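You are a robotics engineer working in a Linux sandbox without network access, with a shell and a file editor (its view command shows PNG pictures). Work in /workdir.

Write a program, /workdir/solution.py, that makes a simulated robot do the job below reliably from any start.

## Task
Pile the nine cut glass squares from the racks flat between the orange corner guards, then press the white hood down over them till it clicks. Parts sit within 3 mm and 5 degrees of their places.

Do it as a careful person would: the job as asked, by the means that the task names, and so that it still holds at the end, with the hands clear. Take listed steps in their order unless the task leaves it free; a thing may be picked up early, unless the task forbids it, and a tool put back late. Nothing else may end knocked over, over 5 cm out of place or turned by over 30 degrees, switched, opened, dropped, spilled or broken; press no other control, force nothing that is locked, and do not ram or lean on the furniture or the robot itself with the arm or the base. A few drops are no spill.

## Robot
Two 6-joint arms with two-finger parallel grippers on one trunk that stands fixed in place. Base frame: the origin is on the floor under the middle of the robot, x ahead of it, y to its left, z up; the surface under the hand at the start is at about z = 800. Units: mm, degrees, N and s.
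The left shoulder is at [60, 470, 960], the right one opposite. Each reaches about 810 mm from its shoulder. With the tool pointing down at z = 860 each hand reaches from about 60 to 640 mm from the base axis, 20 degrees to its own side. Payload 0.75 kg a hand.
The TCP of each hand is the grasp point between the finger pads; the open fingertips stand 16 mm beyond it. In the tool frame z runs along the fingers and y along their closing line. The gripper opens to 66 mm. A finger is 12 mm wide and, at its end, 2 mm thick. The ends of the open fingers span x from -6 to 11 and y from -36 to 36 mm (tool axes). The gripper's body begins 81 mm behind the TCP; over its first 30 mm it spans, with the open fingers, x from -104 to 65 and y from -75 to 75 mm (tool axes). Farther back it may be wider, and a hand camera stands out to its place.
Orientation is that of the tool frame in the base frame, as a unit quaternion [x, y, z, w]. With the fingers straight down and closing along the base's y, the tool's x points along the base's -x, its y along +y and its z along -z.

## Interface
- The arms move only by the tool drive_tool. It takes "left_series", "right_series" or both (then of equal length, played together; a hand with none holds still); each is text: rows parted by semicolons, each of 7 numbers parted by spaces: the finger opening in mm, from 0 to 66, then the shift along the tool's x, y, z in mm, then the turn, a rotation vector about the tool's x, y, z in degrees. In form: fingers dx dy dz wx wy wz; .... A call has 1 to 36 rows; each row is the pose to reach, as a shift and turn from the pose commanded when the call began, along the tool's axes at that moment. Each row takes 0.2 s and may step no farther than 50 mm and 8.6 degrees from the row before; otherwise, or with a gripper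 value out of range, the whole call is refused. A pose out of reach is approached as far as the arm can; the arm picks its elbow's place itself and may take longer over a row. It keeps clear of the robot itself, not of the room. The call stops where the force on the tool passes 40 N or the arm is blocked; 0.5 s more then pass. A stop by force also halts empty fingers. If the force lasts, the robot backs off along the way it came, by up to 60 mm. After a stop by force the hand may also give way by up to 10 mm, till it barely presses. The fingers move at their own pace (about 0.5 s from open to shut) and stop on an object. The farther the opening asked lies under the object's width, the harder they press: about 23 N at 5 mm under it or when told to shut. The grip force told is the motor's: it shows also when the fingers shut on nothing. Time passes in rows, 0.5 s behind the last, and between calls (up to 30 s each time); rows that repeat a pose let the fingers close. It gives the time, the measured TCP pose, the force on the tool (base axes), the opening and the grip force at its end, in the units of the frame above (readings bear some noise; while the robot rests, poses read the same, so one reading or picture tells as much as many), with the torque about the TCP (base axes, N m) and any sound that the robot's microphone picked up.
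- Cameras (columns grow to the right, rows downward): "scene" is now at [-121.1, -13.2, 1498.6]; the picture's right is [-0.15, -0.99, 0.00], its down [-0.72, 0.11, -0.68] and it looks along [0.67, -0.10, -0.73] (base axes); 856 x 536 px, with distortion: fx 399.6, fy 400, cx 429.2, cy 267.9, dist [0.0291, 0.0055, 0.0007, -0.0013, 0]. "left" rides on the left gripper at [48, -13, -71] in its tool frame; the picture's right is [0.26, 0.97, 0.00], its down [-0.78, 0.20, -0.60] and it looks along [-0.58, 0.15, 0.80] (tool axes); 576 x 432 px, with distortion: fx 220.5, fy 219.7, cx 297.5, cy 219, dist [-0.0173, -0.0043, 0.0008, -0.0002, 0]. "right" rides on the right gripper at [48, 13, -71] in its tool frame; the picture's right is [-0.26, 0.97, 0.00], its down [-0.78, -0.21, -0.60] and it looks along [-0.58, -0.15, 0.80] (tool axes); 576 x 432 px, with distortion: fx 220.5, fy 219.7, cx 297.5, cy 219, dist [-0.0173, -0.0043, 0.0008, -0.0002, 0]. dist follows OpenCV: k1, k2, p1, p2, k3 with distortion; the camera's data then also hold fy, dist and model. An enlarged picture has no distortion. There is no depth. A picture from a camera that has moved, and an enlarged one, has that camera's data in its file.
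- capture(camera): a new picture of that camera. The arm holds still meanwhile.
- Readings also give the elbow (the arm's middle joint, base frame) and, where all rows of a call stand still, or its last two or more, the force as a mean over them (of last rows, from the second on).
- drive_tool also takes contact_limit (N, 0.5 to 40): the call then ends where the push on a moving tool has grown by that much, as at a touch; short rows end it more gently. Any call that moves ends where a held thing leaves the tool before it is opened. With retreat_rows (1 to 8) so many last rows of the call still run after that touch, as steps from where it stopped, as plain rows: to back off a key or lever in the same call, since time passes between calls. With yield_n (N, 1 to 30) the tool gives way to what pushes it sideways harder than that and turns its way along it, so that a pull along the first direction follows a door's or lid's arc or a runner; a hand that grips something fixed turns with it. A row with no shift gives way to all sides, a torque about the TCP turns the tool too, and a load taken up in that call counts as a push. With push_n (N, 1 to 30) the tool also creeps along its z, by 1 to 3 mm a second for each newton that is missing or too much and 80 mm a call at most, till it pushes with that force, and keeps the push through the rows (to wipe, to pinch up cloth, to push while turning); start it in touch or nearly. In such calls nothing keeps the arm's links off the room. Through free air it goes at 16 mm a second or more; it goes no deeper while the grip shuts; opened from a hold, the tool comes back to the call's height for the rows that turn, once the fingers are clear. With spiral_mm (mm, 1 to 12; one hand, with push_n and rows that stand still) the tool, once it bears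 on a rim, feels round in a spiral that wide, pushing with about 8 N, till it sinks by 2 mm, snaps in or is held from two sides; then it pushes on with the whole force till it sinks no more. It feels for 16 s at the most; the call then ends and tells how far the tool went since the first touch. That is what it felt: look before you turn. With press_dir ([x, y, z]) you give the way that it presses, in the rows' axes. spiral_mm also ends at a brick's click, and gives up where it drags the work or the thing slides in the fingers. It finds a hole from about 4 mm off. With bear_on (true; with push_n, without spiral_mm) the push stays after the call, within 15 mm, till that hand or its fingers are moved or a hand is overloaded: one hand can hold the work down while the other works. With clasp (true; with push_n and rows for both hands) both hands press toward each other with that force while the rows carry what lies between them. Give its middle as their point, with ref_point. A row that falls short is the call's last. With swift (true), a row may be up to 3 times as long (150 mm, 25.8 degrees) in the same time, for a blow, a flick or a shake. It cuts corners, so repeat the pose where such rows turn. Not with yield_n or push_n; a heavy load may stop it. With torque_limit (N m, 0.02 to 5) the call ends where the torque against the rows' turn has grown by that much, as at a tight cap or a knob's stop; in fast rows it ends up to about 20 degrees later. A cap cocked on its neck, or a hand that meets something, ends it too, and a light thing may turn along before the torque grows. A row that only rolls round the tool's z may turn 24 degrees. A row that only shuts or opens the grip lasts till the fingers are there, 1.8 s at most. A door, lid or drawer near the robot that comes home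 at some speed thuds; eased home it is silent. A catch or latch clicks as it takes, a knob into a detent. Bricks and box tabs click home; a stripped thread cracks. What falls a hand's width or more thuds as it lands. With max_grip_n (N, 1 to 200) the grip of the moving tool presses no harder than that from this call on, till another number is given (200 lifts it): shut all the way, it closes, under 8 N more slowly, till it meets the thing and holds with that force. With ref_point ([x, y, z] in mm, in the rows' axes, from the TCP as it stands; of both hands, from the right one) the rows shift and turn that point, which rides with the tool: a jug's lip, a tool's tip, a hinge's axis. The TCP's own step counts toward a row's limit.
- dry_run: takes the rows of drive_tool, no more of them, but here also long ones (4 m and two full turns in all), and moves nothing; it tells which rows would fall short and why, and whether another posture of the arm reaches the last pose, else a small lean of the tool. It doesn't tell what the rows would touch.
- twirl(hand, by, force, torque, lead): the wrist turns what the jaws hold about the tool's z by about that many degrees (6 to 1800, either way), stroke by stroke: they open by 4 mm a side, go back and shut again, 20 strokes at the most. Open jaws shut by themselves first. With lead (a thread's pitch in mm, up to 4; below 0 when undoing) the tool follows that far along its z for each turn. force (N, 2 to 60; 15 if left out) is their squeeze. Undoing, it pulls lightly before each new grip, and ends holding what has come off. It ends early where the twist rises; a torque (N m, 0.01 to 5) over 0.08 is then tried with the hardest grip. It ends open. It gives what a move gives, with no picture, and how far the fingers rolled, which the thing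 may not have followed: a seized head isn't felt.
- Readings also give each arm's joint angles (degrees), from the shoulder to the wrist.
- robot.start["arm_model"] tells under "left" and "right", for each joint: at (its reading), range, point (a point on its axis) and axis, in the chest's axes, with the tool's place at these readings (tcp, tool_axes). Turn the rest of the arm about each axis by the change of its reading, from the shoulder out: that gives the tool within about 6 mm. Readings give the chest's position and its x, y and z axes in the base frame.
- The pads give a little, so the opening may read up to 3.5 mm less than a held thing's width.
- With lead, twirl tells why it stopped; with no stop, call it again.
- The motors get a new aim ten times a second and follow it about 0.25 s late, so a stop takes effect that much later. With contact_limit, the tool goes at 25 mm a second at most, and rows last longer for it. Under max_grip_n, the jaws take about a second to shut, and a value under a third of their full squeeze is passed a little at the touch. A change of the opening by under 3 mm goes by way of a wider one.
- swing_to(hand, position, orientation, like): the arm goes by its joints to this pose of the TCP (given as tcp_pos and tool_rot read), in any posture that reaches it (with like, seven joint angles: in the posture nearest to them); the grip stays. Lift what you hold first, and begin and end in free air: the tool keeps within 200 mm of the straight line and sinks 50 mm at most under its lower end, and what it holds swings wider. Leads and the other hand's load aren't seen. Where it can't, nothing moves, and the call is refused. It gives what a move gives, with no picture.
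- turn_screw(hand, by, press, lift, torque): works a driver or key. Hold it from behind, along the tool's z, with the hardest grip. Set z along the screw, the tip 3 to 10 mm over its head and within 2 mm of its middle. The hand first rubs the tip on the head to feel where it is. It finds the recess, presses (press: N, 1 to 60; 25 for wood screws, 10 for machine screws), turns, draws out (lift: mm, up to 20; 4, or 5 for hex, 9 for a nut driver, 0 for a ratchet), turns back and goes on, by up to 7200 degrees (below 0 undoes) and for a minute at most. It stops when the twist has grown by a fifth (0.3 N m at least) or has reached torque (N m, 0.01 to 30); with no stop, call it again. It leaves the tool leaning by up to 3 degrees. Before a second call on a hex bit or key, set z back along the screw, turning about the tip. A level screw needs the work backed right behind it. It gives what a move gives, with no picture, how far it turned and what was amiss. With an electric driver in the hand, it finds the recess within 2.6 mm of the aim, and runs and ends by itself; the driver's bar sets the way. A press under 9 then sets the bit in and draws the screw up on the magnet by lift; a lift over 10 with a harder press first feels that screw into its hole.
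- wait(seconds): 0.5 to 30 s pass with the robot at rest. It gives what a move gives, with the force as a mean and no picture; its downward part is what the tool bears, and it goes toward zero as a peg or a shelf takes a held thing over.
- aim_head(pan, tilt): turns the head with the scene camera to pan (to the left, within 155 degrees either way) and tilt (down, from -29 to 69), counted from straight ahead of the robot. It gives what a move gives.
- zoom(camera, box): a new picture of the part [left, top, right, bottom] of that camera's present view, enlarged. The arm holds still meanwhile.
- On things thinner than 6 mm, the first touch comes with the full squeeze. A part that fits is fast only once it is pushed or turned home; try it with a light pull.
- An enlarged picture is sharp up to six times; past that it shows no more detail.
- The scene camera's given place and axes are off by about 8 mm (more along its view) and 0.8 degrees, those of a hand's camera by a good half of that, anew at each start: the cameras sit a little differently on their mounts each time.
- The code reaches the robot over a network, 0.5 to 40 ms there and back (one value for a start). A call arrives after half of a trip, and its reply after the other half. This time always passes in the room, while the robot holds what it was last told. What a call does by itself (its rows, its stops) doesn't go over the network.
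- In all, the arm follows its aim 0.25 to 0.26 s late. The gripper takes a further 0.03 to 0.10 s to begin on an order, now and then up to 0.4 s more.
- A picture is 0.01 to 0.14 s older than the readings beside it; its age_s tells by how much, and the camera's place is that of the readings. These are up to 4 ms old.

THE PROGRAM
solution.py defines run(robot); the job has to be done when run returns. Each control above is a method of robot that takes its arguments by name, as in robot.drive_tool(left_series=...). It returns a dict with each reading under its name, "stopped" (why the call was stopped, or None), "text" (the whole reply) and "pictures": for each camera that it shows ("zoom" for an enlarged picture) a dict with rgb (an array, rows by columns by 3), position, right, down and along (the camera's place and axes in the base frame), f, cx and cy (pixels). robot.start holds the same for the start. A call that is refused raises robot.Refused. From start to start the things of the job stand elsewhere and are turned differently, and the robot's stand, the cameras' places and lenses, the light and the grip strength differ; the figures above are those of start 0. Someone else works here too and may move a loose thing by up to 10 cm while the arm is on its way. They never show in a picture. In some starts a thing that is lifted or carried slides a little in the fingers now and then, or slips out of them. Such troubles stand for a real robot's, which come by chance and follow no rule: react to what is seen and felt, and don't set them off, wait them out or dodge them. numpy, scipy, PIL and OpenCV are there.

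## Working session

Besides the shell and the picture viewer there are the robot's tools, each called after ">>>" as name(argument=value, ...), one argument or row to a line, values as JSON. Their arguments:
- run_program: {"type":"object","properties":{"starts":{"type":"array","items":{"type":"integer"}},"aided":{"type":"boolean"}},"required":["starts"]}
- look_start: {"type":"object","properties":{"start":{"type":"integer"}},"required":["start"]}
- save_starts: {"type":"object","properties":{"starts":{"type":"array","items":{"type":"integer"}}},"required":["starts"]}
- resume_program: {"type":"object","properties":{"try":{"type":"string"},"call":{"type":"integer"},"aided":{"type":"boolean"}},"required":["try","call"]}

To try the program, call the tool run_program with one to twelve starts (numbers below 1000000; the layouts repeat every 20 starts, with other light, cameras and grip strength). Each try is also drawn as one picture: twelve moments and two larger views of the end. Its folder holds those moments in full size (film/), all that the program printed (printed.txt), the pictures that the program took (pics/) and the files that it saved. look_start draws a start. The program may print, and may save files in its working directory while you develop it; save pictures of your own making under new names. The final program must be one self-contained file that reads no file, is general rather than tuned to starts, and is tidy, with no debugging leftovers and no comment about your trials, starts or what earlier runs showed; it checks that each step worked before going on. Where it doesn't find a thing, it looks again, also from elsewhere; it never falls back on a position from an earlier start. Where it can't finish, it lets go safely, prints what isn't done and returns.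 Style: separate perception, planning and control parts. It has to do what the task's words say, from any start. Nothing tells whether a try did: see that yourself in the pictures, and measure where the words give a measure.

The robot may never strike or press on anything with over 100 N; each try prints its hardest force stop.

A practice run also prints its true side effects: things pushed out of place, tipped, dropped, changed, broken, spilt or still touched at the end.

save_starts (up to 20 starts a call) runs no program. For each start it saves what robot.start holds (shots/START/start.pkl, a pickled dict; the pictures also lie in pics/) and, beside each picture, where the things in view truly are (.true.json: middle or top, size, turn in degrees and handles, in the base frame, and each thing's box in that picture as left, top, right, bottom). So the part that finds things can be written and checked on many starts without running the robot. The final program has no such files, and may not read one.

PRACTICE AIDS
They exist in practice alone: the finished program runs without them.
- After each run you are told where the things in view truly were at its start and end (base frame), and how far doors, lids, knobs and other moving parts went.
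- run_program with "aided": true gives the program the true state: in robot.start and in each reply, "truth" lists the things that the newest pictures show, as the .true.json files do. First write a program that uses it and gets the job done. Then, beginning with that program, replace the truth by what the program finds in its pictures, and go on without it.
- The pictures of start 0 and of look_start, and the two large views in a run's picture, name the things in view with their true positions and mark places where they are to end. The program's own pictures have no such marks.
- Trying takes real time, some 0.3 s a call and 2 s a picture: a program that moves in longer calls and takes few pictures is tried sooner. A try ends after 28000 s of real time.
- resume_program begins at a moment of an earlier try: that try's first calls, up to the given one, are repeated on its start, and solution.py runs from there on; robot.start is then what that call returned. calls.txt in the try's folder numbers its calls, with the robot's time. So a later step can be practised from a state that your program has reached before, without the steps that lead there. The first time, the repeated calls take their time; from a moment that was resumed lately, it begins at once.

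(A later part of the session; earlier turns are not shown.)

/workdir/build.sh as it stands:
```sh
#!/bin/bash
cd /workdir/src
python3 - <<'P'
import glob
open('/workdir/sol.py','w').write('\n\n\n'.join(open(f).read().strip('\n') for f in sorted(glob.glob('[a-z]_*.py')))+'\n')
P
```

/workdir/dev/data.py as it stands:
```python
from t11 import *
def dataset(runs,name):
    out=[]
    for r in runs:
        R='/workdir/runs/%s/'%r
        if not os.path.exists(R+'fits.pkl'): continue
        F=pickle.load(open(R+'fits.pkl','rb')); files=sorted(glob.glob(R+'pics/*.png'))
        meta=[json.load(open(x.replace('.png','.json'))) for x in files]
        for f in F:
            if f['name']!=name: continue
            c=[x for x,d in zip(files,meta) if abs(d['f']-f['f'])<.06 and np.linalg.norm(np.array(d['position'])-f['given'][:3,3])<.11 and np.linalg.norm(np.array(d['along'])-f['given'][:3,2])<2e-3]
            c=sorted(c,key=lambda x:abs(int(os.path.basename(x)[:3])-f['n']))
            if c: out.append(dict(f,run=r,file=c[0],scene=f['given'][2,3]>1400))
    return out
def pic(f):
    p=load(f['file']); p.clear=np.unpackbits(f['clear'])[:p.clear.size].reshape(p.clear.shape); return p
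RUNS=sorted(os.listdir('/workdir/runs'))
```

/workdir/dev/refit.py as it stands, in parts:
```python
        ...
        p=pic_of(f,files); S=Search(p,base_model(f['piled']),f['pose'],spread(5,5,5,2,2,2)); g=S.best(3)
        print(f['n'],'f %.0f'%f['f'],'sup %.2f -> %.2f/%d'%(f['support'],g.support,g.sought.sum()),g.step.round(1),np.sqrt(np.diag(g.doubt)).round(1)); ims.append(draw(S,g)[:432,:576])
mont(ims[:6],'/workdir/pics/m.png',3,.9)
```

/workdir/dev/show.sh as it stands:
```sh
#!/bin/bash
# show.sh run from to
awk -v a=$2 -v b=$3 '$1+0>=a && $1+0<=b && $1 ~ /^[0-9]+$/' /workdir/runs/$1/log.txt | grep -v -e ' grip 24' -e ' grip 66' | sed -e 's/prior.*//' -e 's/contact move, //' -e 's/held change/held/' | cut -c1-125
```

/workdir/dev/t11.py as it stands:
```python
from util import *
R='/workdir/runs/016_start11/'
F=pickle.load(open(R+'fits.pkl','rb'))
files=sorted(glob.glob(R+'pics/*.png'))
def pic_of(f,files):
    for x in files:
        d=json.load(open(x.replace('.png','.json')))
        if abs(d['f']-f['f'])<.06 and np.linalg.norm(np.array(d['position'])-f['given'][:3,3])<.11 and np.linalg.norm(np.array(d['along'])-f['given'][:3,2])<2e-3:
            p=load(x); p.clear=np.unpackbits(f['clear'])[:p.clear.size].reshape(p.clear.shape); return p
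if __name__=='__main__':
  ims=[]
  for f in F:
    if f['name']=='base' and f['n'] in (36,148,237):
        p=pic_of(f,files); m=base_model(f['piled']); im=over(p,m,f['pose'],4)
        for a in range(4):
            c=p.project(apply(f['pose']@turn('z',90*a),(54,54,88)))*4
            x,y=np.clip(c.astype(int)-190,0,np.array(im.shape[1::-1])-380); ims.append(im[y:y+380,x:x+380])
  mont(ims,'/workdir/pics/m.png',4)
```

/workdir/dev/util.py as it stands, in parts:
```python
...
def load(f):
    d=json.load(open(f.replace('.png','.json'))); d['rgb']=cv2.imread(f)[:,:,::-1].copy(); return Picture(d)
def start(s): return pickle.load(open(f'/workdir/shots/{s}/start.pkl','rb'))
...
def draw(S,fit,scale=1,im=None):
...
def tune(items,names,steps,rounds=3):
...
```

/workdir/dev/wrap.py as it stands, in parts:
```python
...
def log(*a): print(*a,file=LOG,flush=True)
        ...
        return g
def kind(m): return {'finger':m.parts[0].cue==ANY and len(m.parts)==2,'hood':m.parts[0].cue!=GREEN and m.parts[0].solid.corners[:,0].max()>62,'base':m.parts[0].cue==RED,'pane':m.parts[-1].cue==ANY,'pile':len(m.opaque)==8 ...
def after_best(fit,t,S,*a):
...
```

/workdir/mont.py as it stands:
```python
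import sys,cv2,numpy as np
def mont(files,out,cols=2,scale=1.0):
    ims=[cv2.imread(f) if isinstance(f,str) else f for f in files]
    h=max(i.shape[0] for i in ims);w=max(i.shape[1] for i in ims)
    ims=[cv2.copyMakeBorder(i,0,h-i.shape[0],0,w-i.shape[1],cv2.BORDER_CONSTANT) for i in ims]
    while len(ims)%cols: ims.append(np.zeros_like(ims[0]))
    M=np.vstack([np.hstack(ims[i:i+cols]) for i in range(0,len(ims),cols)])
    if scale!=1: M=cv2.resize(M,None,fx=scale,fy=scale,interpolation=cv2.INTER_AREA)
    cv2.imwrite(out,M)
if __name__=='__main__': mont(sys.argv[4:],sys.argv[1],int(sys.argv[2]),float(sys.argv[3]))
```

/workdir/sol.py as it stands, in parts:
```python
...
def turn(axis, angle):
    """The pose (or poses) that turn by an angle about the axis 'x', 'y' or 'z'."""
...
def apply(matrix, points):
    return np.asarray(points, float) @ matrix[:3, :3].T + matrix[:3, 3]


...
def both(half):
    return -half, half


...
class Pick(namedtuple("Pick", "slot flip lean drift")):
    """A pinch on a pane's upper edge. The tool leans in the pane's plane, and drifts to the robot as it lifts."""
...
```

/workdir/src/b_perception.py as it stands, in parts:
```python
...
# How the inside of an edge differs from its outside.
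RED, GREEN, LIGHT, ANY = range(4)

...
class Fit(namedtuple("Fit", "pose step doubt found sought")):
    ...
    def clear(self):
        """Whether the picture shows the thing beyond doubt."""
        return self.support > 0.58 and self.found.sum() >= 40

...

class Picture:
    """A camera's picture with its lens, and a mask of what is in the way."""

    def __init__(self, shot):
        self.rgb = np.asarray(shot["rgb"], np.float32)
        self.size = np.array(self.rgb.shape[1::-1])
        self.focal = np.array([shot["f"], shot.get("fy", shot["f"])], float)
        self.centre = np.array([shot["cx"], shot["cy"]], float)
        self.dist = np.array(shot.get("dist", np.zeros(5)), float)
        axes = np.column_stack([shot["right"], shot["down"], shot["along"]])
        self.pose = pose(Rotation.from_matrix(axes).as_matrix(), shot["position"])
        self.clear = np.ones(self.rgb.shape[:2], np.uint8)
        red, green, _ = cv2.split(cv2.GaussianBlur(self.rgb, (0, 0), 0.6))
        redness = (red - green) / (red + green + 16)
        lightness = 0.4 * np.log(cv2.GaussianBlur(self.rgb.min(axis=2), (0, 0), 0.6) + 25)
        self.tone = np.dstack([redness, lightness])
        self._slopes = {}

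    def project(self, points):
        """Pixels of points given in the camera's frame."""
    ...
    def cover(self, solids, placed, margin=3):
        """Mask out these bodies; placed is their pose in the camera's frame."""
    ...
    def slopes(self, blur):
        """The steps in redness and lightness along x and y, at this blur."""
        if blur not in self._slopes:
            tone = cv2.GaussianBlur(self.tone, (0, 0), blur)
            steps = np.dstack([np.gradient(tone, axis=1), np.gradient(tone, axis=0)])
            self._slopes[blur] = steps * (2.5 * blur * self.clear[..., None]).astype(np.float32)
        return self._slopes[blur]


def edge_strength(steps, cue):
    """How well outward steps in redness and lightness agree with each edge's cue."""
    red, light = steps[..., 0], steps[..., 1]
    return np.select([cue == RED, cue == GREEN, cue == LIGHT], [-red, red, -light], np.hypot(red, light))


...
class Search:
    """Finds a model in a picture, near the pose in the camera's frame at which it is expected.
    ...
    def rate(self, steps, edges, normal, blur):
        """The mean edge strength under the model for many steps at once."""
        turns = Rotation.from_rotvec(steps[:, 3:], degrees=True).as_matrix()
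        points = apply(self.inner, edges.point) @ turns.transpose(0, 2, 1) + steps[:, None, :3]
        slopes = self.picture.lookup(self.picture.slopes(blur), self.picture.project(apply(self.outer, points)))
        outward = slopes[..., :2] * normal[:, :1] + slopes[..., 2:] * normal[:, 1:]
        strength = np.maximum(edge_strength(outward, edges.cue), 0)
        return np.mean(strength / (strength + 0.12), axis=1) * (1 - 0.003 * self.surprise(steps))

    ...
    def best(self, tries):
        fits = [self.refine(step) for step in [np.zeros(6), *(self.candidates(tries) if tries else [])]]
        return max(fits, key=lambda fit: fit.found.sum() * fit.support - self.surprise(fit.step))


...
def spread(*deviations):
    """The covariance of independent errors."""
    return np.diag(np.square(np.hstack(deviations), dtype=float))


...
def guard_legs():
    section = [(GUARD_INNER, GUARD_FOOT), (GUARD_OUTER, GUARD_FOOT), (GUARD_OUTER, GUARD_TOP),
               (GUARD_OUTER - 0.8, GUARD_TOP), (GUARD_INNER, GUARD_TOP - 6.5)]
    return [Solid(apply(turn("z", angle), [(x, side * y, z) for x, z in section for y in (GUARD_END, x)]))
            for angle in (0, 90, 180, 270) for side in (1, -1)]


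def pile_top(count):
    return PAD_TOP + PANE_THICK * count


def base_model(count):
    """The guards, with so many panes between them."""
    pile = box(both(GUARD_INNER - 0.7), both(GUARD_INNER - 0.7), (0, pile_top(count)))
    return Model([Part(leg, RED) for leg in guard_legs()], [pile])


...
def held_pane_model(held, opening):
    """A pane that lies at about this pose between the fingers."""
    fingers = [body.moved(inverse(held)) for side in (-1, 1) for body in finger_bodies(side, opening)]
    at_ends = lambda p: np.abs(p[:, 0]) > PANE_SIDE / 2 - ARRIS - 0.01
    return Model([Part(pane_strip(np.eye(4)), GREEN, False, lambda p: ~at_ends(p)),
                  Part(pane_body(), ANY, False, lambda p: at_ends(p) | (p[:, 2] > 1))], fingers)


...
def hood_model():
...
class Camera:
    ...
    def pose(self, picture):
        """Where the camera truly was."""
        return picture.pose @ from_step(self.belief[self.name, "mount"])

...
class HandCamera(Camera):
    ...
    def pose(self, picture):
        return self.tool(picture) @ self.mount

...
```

```bash
cd /workdir/dev; sed -i "s/^RUNS=.*/RUNS=[r for r in sorted(os.listdir('\/workdir\/runs')) if r>='016']/" data.py; python3 -c "
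from data import *
D=dataset(RUNS,'base')
import collections
print(collections.Counter((d['run'],bool(d['scene']),d['f']>230) for d in D))
print([ (d['n'],os.path.basename(d['file'])) for d in D if d['run']=='019_start5'][:12])
ims=[]
for r,n in (('019_start5',84),('019_start5',62),('018_start8',0),('019_start2',284)):
    d=[d for d in D if d['run']==r and d['n']>=n and (n or not d['scene'])][0]
    im=cv2.imread(d['file']); ims.append(cv2.resize(im,None,fx=1.5,fy=1.5,interpolation=cv2.INTER_CUBIC)[:648,:1000])
mont(ims,'/workdir/pics/m.png',2)
"
```

```text
Counter({('019_start2', False, np.False_): 29, ('019_start2', True, np.True_): 25, ('019_start18', True, np.True_): 23, ('019_start5', False, np.True_): 20, ('016_start11', False, np.True_): 18, ('019_start9', True, np.True_): 18, ('016_start11', False, np.False_): 12, ('019_start2', False, np.True_): 12, ('019_start5', True, np.True_): 12, ('018_start8', True, np.True_): 11, ('018_start8', False, np.False_): 11, ('019_start18', False, np.False_): 11, ('018_start8', False, np.True_): 10, ('019_start9', False, np.False_): 10, ('019_start18', False, np.True_): 9, ('019_start9', False, np.True_): 8, ('018_start2', False, np.False_): 2, ('019_start5', False, np.False_): 2, ('016_start11', True, np.True_): 1, ('017_start14', True, np.True_): 1, ('017_start14', False, np.False_): 1, ('018_start2', True, np.True_): 1, ('018_start2', False, np.True_): 1})
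[(8, '009_zoom.png'), (23, '029_zoom.png'), (26, '033_left.png'), (37, '048_zoom.png'), (48, '062_zoom.png'), (51, '066_left.png'), (62, '048_zoom.png'), (72, '092_zoom.png'), (75, '095_zoom.png'), (80, '101_zoom.png'), (84, '106_zoom.png'), (87, '109_zoom.png')]
```

View /workdir/pics/m.png

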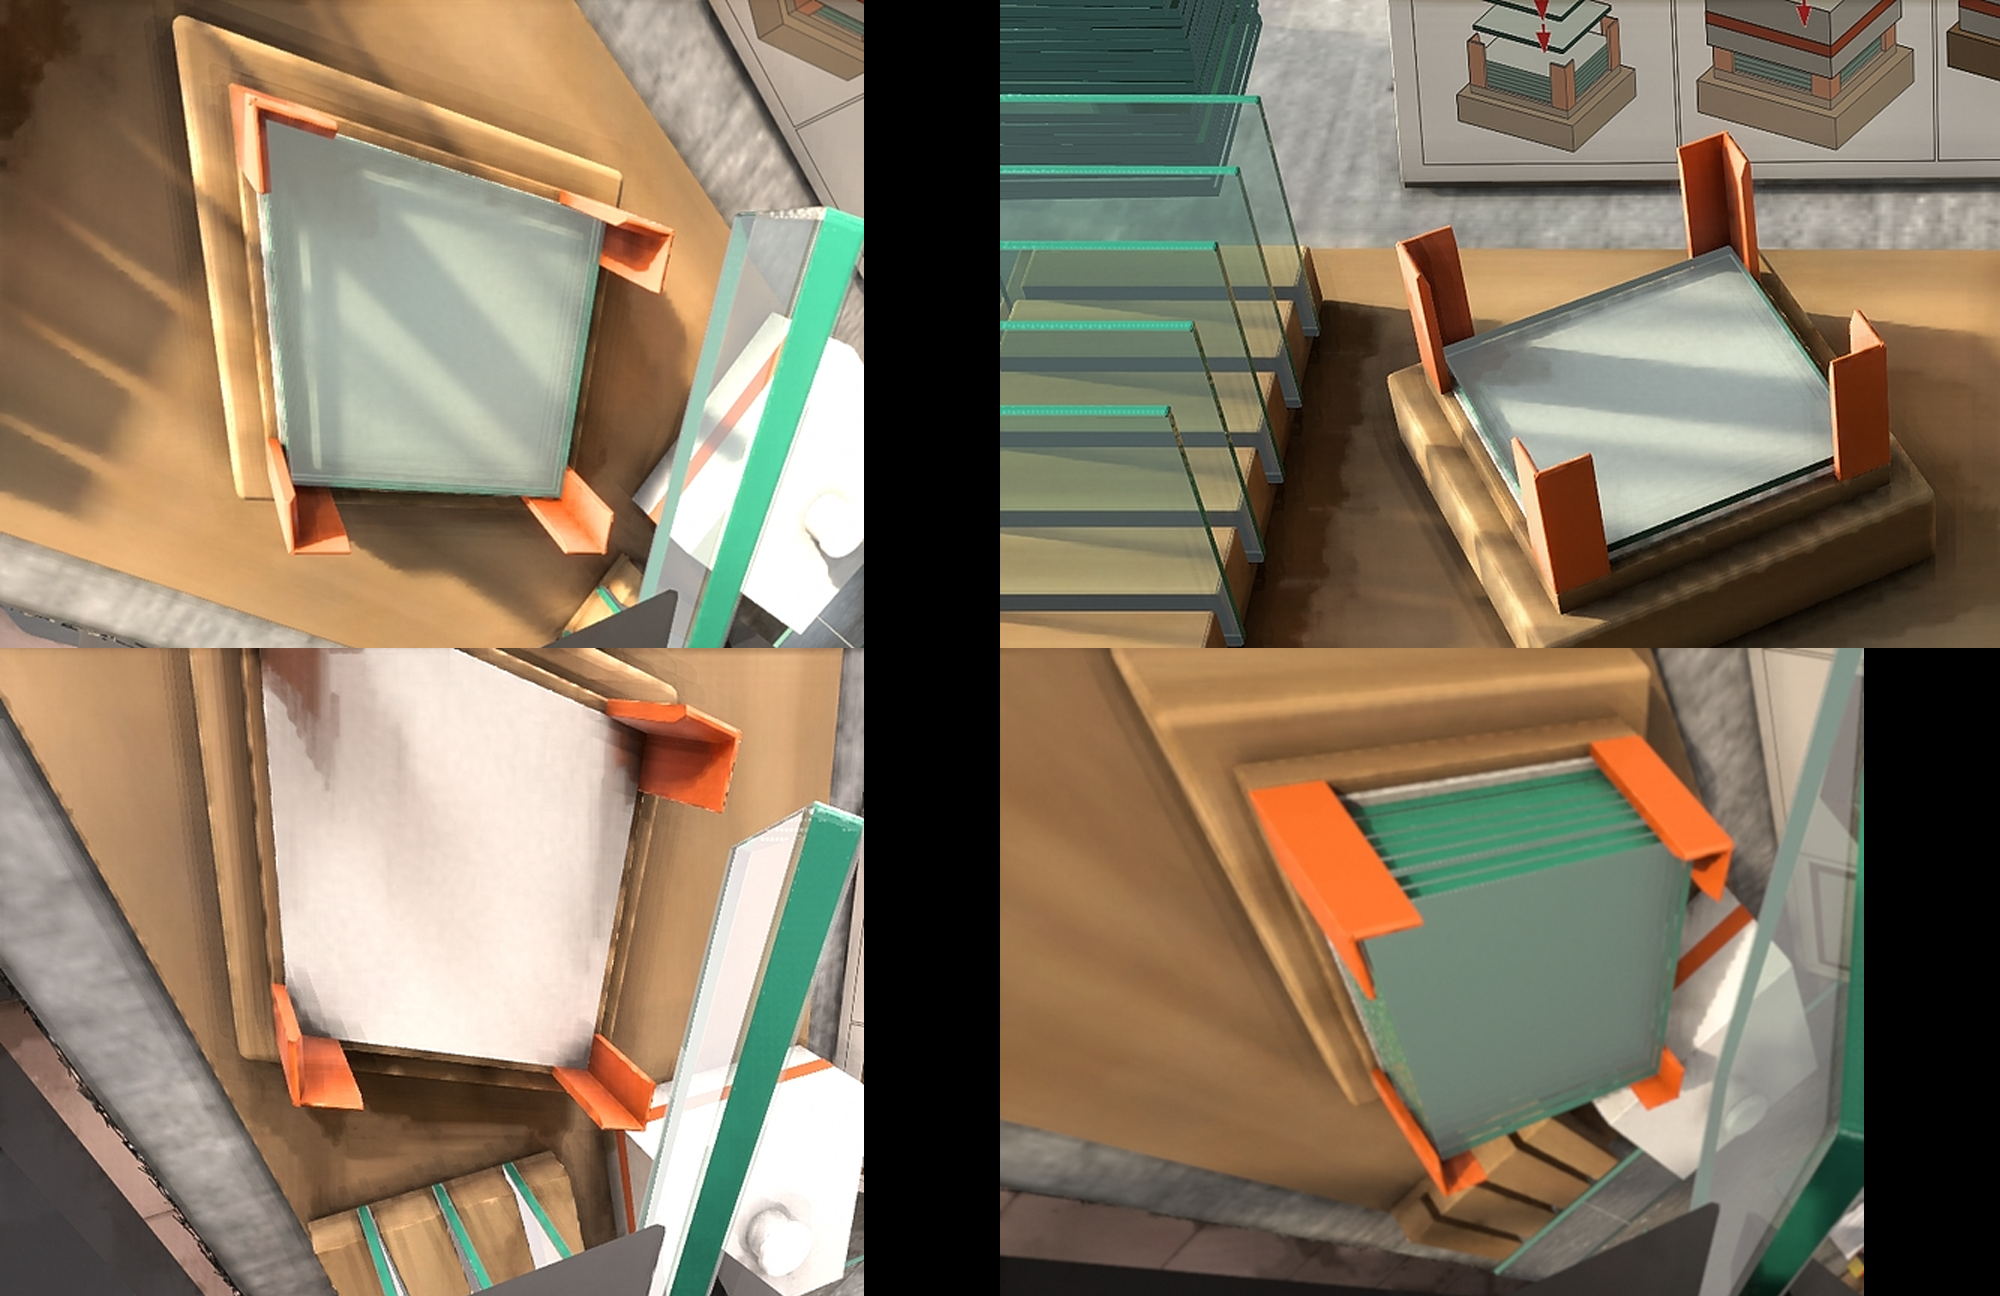

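```bash
cd /workdir/dev; cat > t14.py <<'E'
from data import *
D=[d for d in dataset(RUNS,'base') if not d['scene'] and d['f']>230]
D=D[::2]
def retone(p,k,c):
    r,g,b=cv2.split(cv2.GaussianBlur(p.rgb,(0,0),0.6))
    p.tone[...,0]=((r-g)-k*(g-b))/(r+g+c); p._slopes={}
P=[pic(d) for d in D]
for k,c in ((0,16),(0.3,16),(0.5,16),(0.7,16),(1,16),(0.7,100)):
    res={}
    for d,p in zip(D,P):
        retone(p,k,c)
        g=Search(p,base_model(d['piled']),d['pose'],spread(4,4,4,1.5,1.5,1.5)).best(2)
        res.setdefault(d['run'],[]).append(g.support)
    print(k,c,{r[4:]:(round(float(np.mean(v)),2),round(float(min(v)),2)) for r,v in res.items()})
E
time python3 t14.py
```

```text
0 16 {'start11': (0.84, 0.75), 'start2': (0.77, 0.66), 'start8': (0.8, 0.73), 'start18': (0.84, 0.83), 'start5': (0.46, 0.34), 'start9': (0.84, 0.78)}
0.3 16 {'start11': (0.83, 0.71), 'start2': (0.76, 0.66), 'start8': (0.78, 0.7), 'start18': (0.84, 0.82), 'start5': (0.46, 0.36), 'start9': (0.83, 0.74)}
0.5 16 {'start11': (0.84, 0.7), 'start2': (0.75, 0.65), 'start8': (0.78, 0.68), 'start18': (0.83, 0.81), 'start5': (0.46, 0.34), 'start9': (0.82, 0.72)}
0.7 16 {'start11': (0.83, 0.69), 'start2': (0.75, 0.63), 'start8': (0.77, 0.68), 'start18': (0.83, 0.81), 'start5': (0.45, 0.34), 'start9': (0.81, 0.73)}
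1 16 {'start11': (0.82, 0.69), 'start2': (0.76, 0.65), 'start8': (0.76, 0.69), 'start18': (0.82, 0.79), 'start5': (0.46, 0.33), 'start9': (0.79, 0.71)}
0.7 100 {'start11': (0.87, 0.71), 'start2': (0.79, 0.71), 'start8': (0.79, 0.72), 'start18': (0.9, 0.88), 'start5': (0.43, 0.31), 'start9': (0.83, 0.77)}
real	1m47.518s
user	1m39.556s
sys	0m8.058s
```

```bash
cd /workdir/dev; cat > t15.py <<'E'
from data import *
D=[d for d in dataset(['019_start5'],'base') if not d['scene'] and d['f']>230]
ims=[]
for d in D[:6]:
    p=pic(d); S=Search(p,base_model(d['piled']),d['pose'],spread(10,10,15,4,4,4)); g=S.best(8)
    print(d['n'],d['file'],d['f'],p.centre,'%.2f -> %.2f'%(d['support'],g.support),g.step)
    if d['n'] in (23,84):
        im=draw(S,g,4)
        for a in range(4):
            c=p.project(apply(g.pose@turn('z',90*a),(54,54,80)))*4
            x,y=np.clip(c.astype(int)-230,0,np.array(im.shape[1::-1])-460); ims.append(im[y:y+460,x:x+460])
mont(ims,'/workdir/pics/m.png',4)
print(json.load(open(D[0]['file'].replace('.png','.json'))))
print({k:v for k,v in start(5)['pictures']['left'].items() if k!='rgb'})
E
python3 t15.py
```

```text
23 /workdir/runs/019_start5/pics/029_zoom.png 427.1 [453.1 454.6] 0.69 -> 0.69 [ 0.19 -0.03 -0.94  0.05 -0.32 -0.04]
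48 /workdir/runs/019_start5/pics/062_zoom.png 413.5 [464.1 442.5] 0.74 -> 0.74 [ 0.09 -0.02 -0.29  0.02  0.42  0.  ]
72 /workdir/runs/019_start5/pics/092_zoom.png 442.6 [450.8 469.4] 0.33 -> 0.50 [-6.52 -3.43 -5.65 -3.09  1.66 -0.01]
75 /workdir/runs/019_start5/pics/095_zoom.png 525.9 [475.7 485.3] 0.31 -> 0.53 [-6.57 -2.9  -4.81 -2.01  1.6  -0.04]
84 /workdir/runs/019_start5/pics/106_zoom.png 437.7 [456.9 465. ] 0.43 -> 0.51 [-3.02 -3.51 -7.03 -3.78  1.33 -0.4 ]
87 /workdir/runs/019_start5/pics/109_zoom.png 524.1 [487.8 492.4] 0.32 -> 0.51 [-6.65 -4.05 -7.57 -3.99  1.62 -0.04]
{'position': [383.0, 118.4, 1121.1], 'right': [0.5776, 0.5901, 0.5641], 'down': [0.2401, -0.7833, 0.5734], 'along': [0.7802, -0.1958, -0.5941], 'f': 427.1, 'cx': 453.1, 'cy': 454.6, 'age_s': 0.035}
{'position': array([ 204.9,  767.2, 1099.6]), 'right': array([-0.26,  0.97, -0.02]), 'down': array([0.79, 0.22, 0.58]), 'along': array([ 0.56,  0.13, -0.82]), 'f': 220.5, 'cx': 297.5, 'cy': 219.0, 'fy': 219.7, 'dist': array([-0.02, -0.  ,  0.  , -0.  ,  0.  ]), 'model': 'radial', 'age_s': 0.023}
```

View /workdir/pics/m.png

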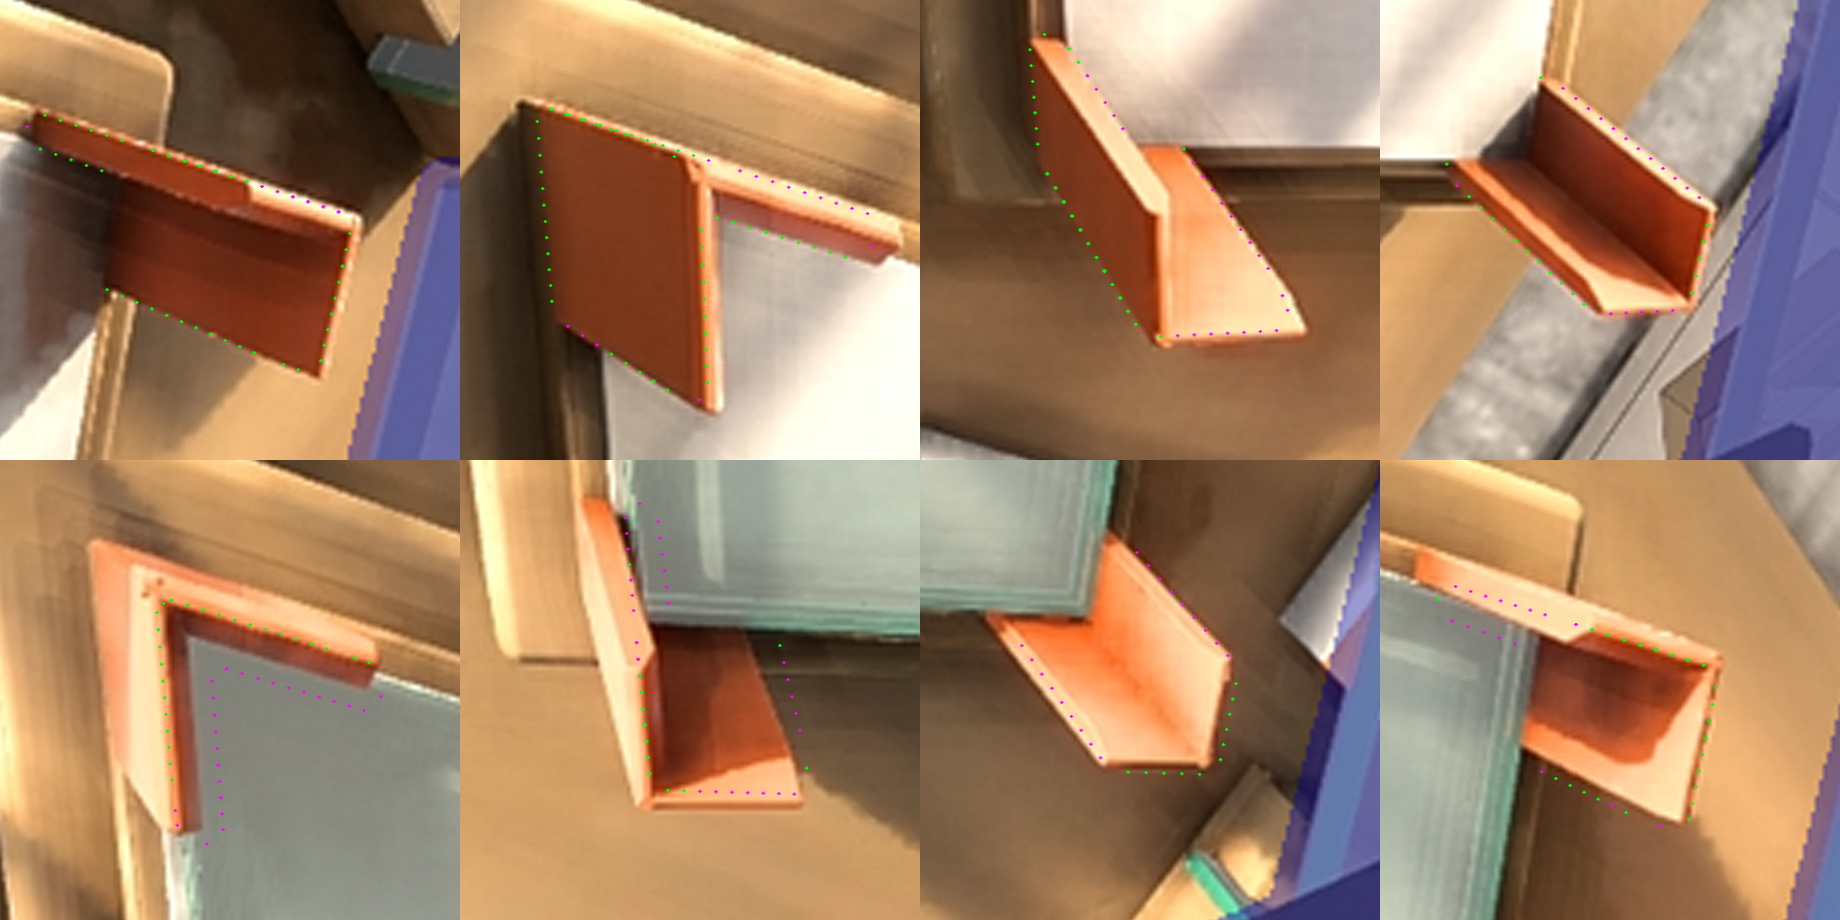

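```bash
cd /workdir/dev; cat > t16.py <<'E'
from data import *
D=[d for d in dataset(RUNS,'base') if d['f']>230 and d['support']>0.66]
by={}
for d in D: by.setdefault((d['run'],bool(d['scene'])),[]).append(d)
ims=[]
for key,ds in by.items():
    if len(ds)<2: continue
    G=[];W=[]
    for d in ds[:5]:
        p=pic(d); c=p.clear.copy(); p.clear[:]=1; p.cover(guard_legs(),d['pose'],1); g=1-p.clear
        p.clear[:]=1; p.cover([box(both(55),both(55),(40,pile_top(d['piled'])))],d['pose'],1); pile=1-p.clear
        gi=(cv2.erode(g,np.ones((7,7)))>0)&(c>0)&(pile==0); wo=(cv2.dilate(g,np.ones((41,41)))>0)&(cv2.dilate(g,np.ones((7,7)))==0)&(c>0)
        G.append(p.rgb[gi]); W.append(p.rgb[wo])
    im=np.full((330,400,3),255,np.uint8)
    for X,col in ((np.vstack(W),(200,100,0)),(np.vstack(G),(0,0,255))):
        X=X[np.random.permutation(len(X))[:6000]]; r,g,b=X.T
        h=(r-g)/(np.maximum(r-b,0)+20)
        for x,y in zip(g*1.5,300-h*300): 
            if 0<=y<330: im[int(y),int(x)]=col
    for y in range(0,301,30): im[y,::6]=0
    cv2.putText(im,key[0][4:]+(' scene' if key[1] else ''),(180,20),0,.6,(0,0,0)); ims.append(im)
mont(ims,'/workdir/pics/m.png',4)
E
python3 t16.py
```

```text
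(no output)
```

View /workdir/pics/m.png

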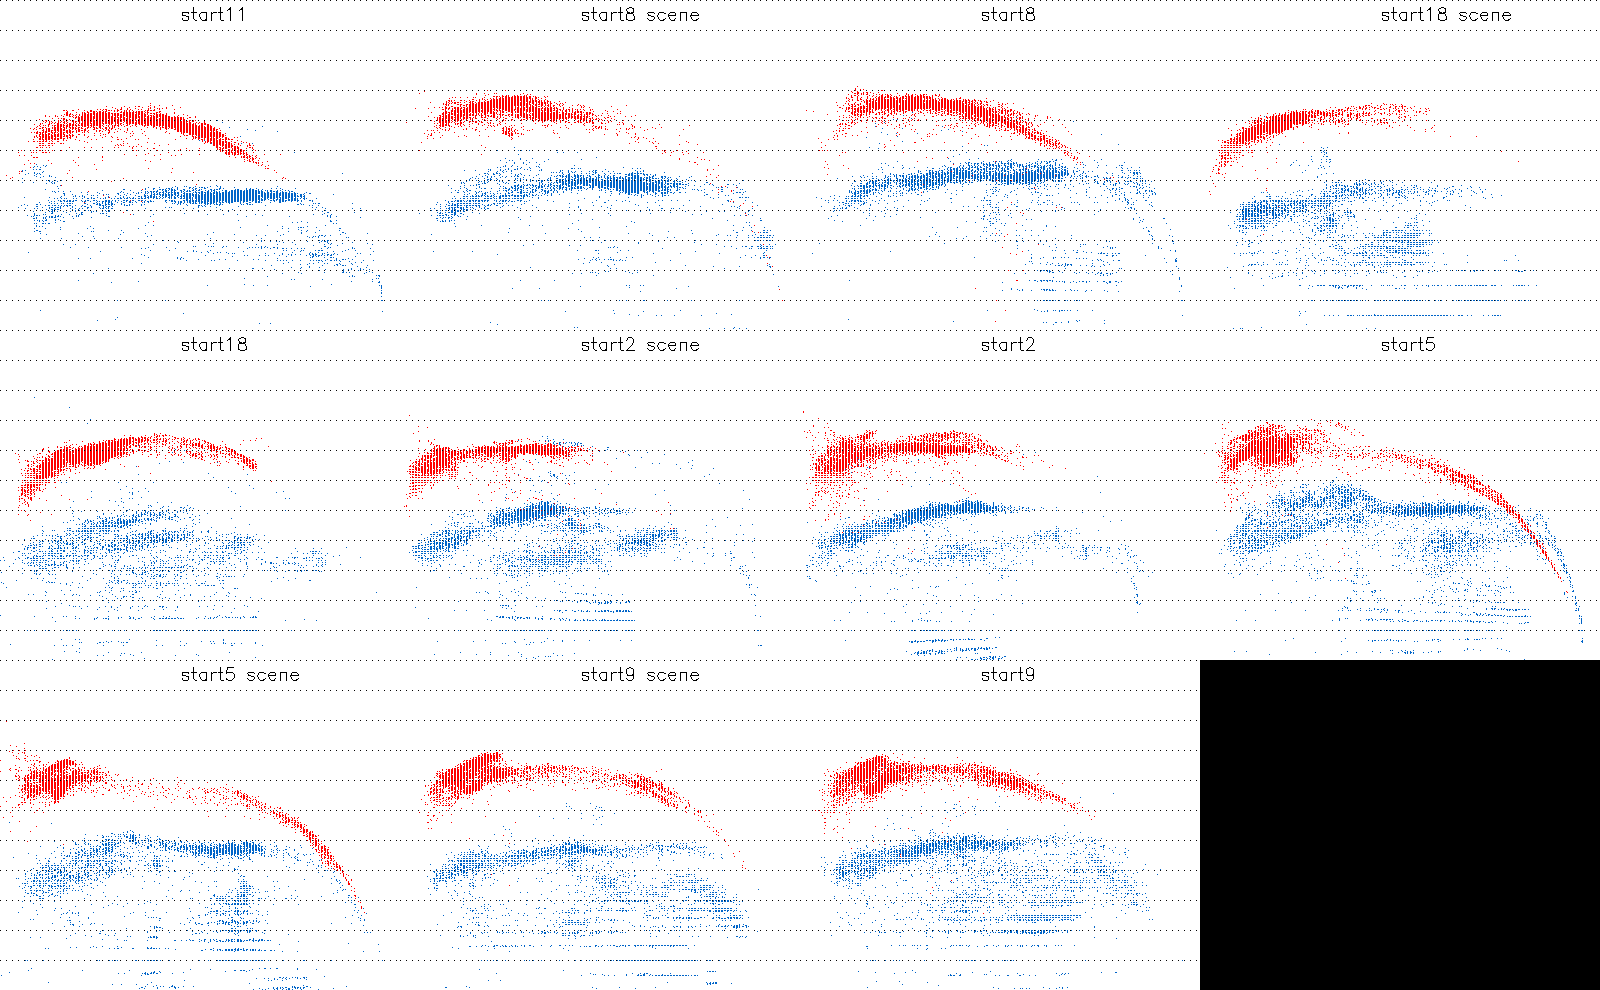

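```bash
cd /workdir/dev; cat > t14.py <<'E'
from data import *
from multiprocessing import Pool
D=[d for d in dataset(RUNS,'base') if not d['scene'] and d['f']>230]
D=[d for k,d in enumerate(D) if k%3==0 or d['run'].endswith('5') and k%2]
def retone(p,c,a,gain):
    r,g,b=cv2.split(cv2.GaussianBlur(p.rgb,(0,0),0.6))
    h=np.clip((r-g)/(np.maximum(r-b,0)+c),0,1)+a*np.clip((r-230)/20,0,1)*np.clip((g-130)/100,0,1)*np.clip((r-b-30)/40,0,1)
    p.tone[...,0]=gain*h; p._slopes={}
P=[pic(d) for d in D]
def one(v):
    res={}
    for d,p in zip(D,P):
        retone(p,*v)
        g=Search(p,base_model(d['piled']),d['pose'],spread(4,4,4,1.5,1.5,1.5)).best(2)
        res.setdefault(d['run'],[]).append(g.support)
    return v,{r[4:]:(round(float(np.mean(v)),2),round(float(min(v)),2)) for r,v in res.items()}
for r in Pool(2).map(one,[(20,0,1),(20,.25,1),(20,.4,1),(60,0,1),(60,.25,1),(60,.4,1),(120,.25,1.3),(120,.4,1.3)]): print(*r)
E
time python3 t14.py
```

```text
(20, 0, 1) {'start11': (0.83, 0.75), 'start2': (0.71, 0.6), 'start8': (0.77, 0.7), 'start18': (0.8, 0.73), 'start5': (0.49, 0.45), 'start9': (0.71, 0.67)}
(20, 0.25, 1) {'start11': (0.86, 0.81), 'start2': (0.7, 0.6), 'start8': (0.86, 0.78), 'start18': (0.8, 0.72), 'start5': (0.87, 0.72), 'start9': (0.73, 0.71)}
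(20, 0.4, 1) {'start11': (0.86, 0.81), 'start2': (0.7, 0.6), 'start8': (0.87, 0.78), 'start18': (0.81, 0.75), 'start5': (0.91, 0.88), 'start9': (0.73, 0.71)}
(60, 0, 1) {'start11': (0.86, 0.78), 'start2': (0.77, 0.62), 'start8': (0.83, 0.81), 'start18': (0.93, 0.89), 'start5': (0.51, 0.43), 'start9': (0.82, 0.78)}
(60, 0.25, 1) {'start11': (0.89, 0.83), 'start2': (0.76, 0.61), 'start8': (0.9, 0.89), 'start18': (0.9, 0.82), 'start5': (0.92, 0.82), 'start9': (0.88, 0.84)}
(60, 0.4, 1) {'start11': (0.9, 0.85), 'start2': (0.76, 0.61), 'start8': (0.92, 0.89), 'start18': (0.89, 0.81), 'start5': (0.93, 0.91), 'start9': (0.88, 0.84)}
(120, 0.25, 1.3) {'start11': (0.92, 0.88), 'start2': (0.82, 0.69), 'start8': (0.94, 0.94), 'start18': (0.94, 0.89), 'start5': (0.95, 0.93), 'start9': (0.92, 0.92)}
(120, 0.4, 1.3) {'start11': (0.92, 0.88), 'start2': (0.81, 0.68), 'start8': (0.92, 0.87), 'start18': (0.93, 0.88), 'start5': (0.95, 0.94), 'start9': (0.92, 0.91)}
real	0m47.673s
user	1m16.704s
sys	0m9.233s
```

```bash
cd /workdir/dev; cat > t17.py <<'E'
from data import *
from multiprocessing import Pool
def sub(L,n): return [L[i] for i in np.unique(np.linspace(0,len(L)-1,n).astype(int))]
B=dataset(RUNS,'base')
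SETS={'basez':sub([d for d in B if not d['scene'] and d['f']>230],24),'basec':sub([d for d in B if not d['scene'] and d['f']<230],24),
 'bases':sub([d for d in B if d['scene'] and d['n']<12],12),'hood':sub(dataset(RUNS,'hood'),20),'pane':sub(dataset(RUNS,'pane'),20)}
def retone(p,v):
    r,g,b=cv2.split(cv2.GaussianBlur(p.rgb,(0,0),0.6))
    glare=np.clip((r-230)/20,0,1)*np.clip((g-130)/100,0,1)*np.clip((r-b-30)/40,0,1)
    kind,c,gain,a=v
    h=(r-g)/(np.maximum(r-b,0)+c) if kind else (r-g)/(r+g+c)
    p.tone[...,0]=gain*h+a*glare; p._slopes={}
def model(d):
    if d['name']=='base': return base_model(d['piled'])
    if d['name']=='hood': return hood_model()
    return held_pane_model(Pick(0,0,0,0).held,4.4)._replace(opaque=())
def one(v):
    out={}
    for k,D in SETS.items():
        s=[]
        for d in D:
            p=pic(d); retone(p,v); s.append(Search(p,model(d),d['pose'],spread(2,2,2,.7,.7,.7)).best(1).support)
        out[k]='%.2f %.2f'%(np.mean(s),np.percentile(s,10))
    return v,out
for r in Pool(2).map(one,[(0,16,1,0),(0,16,1,.25),(0,100,1.3,.25),(1,120,1.3,.35),(1,200,1.5,.3),(1,200,1,.2),(1,500,2,.2),(1,120,.8,.2)]): print(*r)
E
time python3 t17.py
```

```text
(0, 16, 1, 0) {'basez': '0.72 0.38', 'basec': '0.63 0.00', 'bases': '0.85 0.73', 'hood': '0.86 0.76', 'pane': '0.79 0.66'}
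(0, 16, 1, 0.25) {'basez': '0.86 0.78', 'basec': '0.65 0.00', 'bases': '0.89 0.86', 'hood': '0.86 0.76', 'pane': '0.79 0.65'}
(0, 100, 1.3, 0.25) {'basez': '0.89 0.84', 'basec': '0.69 0.00', 'bases': '0.92 0.89', 'hood': '0.86 0.75', 'pane': '0.78 0.66'}
(1, 120, 1.3, 0.35) {'basez': '0.91 0.86', 'basec': '0.70 0.00', 'bases': '0.93 0.88', 'hood': '0.85 0.75', 'pane': '0.77 0.65'}
(1, 200, 1.5, 0.3) {'basez': '0.92 0.86', 'basec': '0.72 0.00', 'bases': '0.94 0.91', 'hood': '0.85 0.74', 'pane': '0.76 0.65'}
(1, 200, 1, 0.2) {'basez': '0.92 0.85', 'basec': '0.72 0.00', 'bases': '0.93 0.91', 'hood': '0.85 0.75', 'pane': '0.75 0.61'}
(1, 500, 2, 0.2) {'basez': '0.92 0.88', 'basec': '0.75 0.00', 'bases': '0.94 0.93', 'hood': '0.85 0.74', 'pane': '0.73 0.61'}
(1, 120, 0.8, 0.2) {'basez': '0.90 0.85', 'basec': '0.69 0.00', 'bases': '0.93 0.88', 'hood': '0.85 0.75', 'pane': '0.76 0.64'}
real	1m35.483s
user	2m58.360s
sys	0m5.898s
```

```bash
cd /workdir; python3 - <<'E'
import re
p='src/b_perception.py'; s=open(p).read()
s=s.replace("RED, GREEN, LIGHT, ANY = range(4)","ORANGE, GREEN, ANY = range(3)")
s=s.replace("""        red, green, _ = cv2.split(cv2.GaussianBlur(self.rgb, (0, 0), 0.6))
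        redness = (red - green) / (red + green + 16)
        lightness = 0.4 * np.log(cv2.GaussianBlur(self.rgb.min(axis=2), (0, 0), 0.6) + 25)
        self.tone = np.dstack([redness, lightness])
""","""        self.tone = tones(self.rgb)
""")
s=s.replace('''class Picture:
''','''def tones(rgb):
    """Layers of redness, lightness and orange; the last makes up for glare, which bleaches orange."""
    red, green, blue = cv2.split(cv2.GaussianBlur(rgb, (0, 0), 0.6))
    ramp = lambda value, low, high: np.clip((value - low) / (high - low), 0, 1)
    glare = ramp(red, 230, 250) * ramp(green, 130, 230) * ramp(red - blue, 30, 70)
    return np.dstack([(red - green) / (red + green + 16),
                      0.4 * np.log(cv2.GaussianBlur(rgb.min(axis=2), (0, 0), 0.6) + 25),
                      1.5 * (red - green) / (np.maximum(red - blue, 0) + 200) + 0.3 * glare])


class Picture:
''')
s=s.replace('"""The steps in redness and lightness along x and y, at this blur."""','"""The steps in each tone along x and y, at this blur."""')
s=s.replace('''    """How well outward steps in redness and lightness agree with each edge's cue."""
    red, light = steps[..., 0], steps[..., 1]
    return np.select([cue == RED, cue == GREEN, cue == LIGHT], [-red, red, -light], np.hypot(red, light))''','''    """How well outward steps in the tones agree with each edge's cue."""
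    red, light, orange = np.moveaxis(steps, -1, 0)
    return np.select([cue == ORANGE, cue == GREEN], [-orange, red], np.hypot(red, light))''')
s=s.replace("slopes[..., :2] * normal[:, :1] + slopes[..., 2:] * normal[:, 1:]","slopes[..., :3] * normal[:, :1] + slopes[..., 3:] * normal[:, 1:]")
s=re.sub(r"\bRED\b","ORANGE",s)
open(p,'w').write(s)
E
sed -i 's/cue==RED/cue==ORANGE/' dev/wrap.py; ./build.sh; cd dev; cat > t18.py <<'E'
from data import *
def sub(L,n): return [L[i] for i in np.unique(np.linspace(0,len(L)-1,n).astype(int))]
B=dataset(RUNS,'base')
items=[]
for d in sub([d for d in B if not d['scene'] and d['f']>230],18)+sub([d for d in B if d['scene'] and d['n']<12],6):
    p=pic(d); mk=lambda n=d['piled']:base_model(n)
    S=Search(p,mk(),d['pose'],spread(5,5,5,2,2,2)); items.append([S,S.best(2),mk])
print(np.array([it[1].support for it in items]))
tune(items,['GUARD_INNER','GUARD_OUTER','GUARD_END','GUARD_TOP','GUARD_FOOT'],[.25,.25,.3,.4,.5],2)
E
python3 t18.py; cd ..; dev/show.sh 019_start9 210 240; python3 mont.py pics/m.png 2 1 runs/019_start9/o22[0-9]_rack.jpg
```

```text
[0.95 0.93 0.91 0.9  0.72 0.94 0.93 0.98 0.94 0.8  0.85 0.93 0.94 0.91 0.95 0.94 0.92 0.98 0.95 0.95 0.97 0.9  0.98 0.95]
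{'GUARD_INNER': 55.83, 'GUARD_OUTER': 60.27, 'GUARD_END': 41.16, 'GUARD_TOP': 97.73, 'GUARD_FOOT': 42.31} 0.323 [0.96 0.95 0.94 0.86 0.89 0.93 0.94 0.99 0.95 0.9  0.9  0.88 0.94 0.88 0.93 0.93 0.95 0.91 0.95 0.97 0.95 0.93 0.94 0.96]
{'GUARD_INNER': 56.16, 'GUARD_OUTER': 60.32, 'GUARD_END': 41.15, 'GUARD_TOP': 97.77, 'GUARD_FOOT': 42.15} 0.308 [0.97 0.93 0.93 0.9  0.88 0.95 0.94 0.98 0.95 0.93 0.9  0.93 0.94 0.93 0.95 0.92 0.95 0.96 0.95 0.98 0.96 0.93 0.94 0.97]
213 settle 3 moves, miss 1.0
214 pane [-0.2 0.0 -0.0 0.1 -0.2 0.1] sup 0.99/136 z2 0 
214 held [-0.1 0.1 -0.0 0.1 -0.2 0.1] in base [46.8 -54.1 106.7 46.6 54.9 106.6]
214 base [-0.6 0.3 -0.6 0.1 -0.0 -0.1] sup 0.70/30 z2 1 
216 off [-0.6 -1.3 0.4] 0.3 deg
217 pane [0.0 -0.0 0.0 0.3 0.1 0.1] sup 1.00/136 z2 0 
217 held [-0.0 0.1 0.0 0.3 0.1 0.1] in base [50.6 -54.8 80.6 50.4 54.2 81.2]
219 off [-0.9 -2.3 2.8] 0.4 deg
220 off [1.0 -0.2 4.7] 0.4 deg
223 base [0.0 0.0 -0.1 0.0 0.1 0.0] sup 0.81/183 z2 0 
223 pile [-0.1 -0.7 1.6 -0.2 0.0 -0.1] sup 0.98/55 z2 1 
223 PICK 8 left ((-44.0, -200.0), 0, -45, 70) 2.1s
225 rack [-0.3 -0.1 -0.0 0.0 0.0 -0.0] sup 0.95/38 z2 0 
227 rack [-0.8 -0.2 -0.1 0.0 0.0 -0.1] sup 0.80/40 z2 1 
227 SAID Setback: the board is not where it was.
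232 rack [0.3 -2.9 -0.0 -0.0 0.0 0.1] sup 1.00/164 z2 0 
233 base [0.1 1.3 -0.0 0.0 0.1 1.4] sup 0.88/177 z2 0 
234 hood [-0.5 -0.2 0.5 0.2 -0.1 -0.1] sup 0.86/442 z2 1 
234 PICK 8 left ((-44.0, -200.0), 0, -45, 70) 1.3s
236 rack [-0.5 -0.0 -0.1 0.0 0.0 -0.1] sup 0.97/40 z2 0 
238 rack [-0.9 -0.2 0.2 -0.0 0.0 -0.0] sup 0.95/40 z2 0 
238 SAID Setback: the board is not where it was.
```

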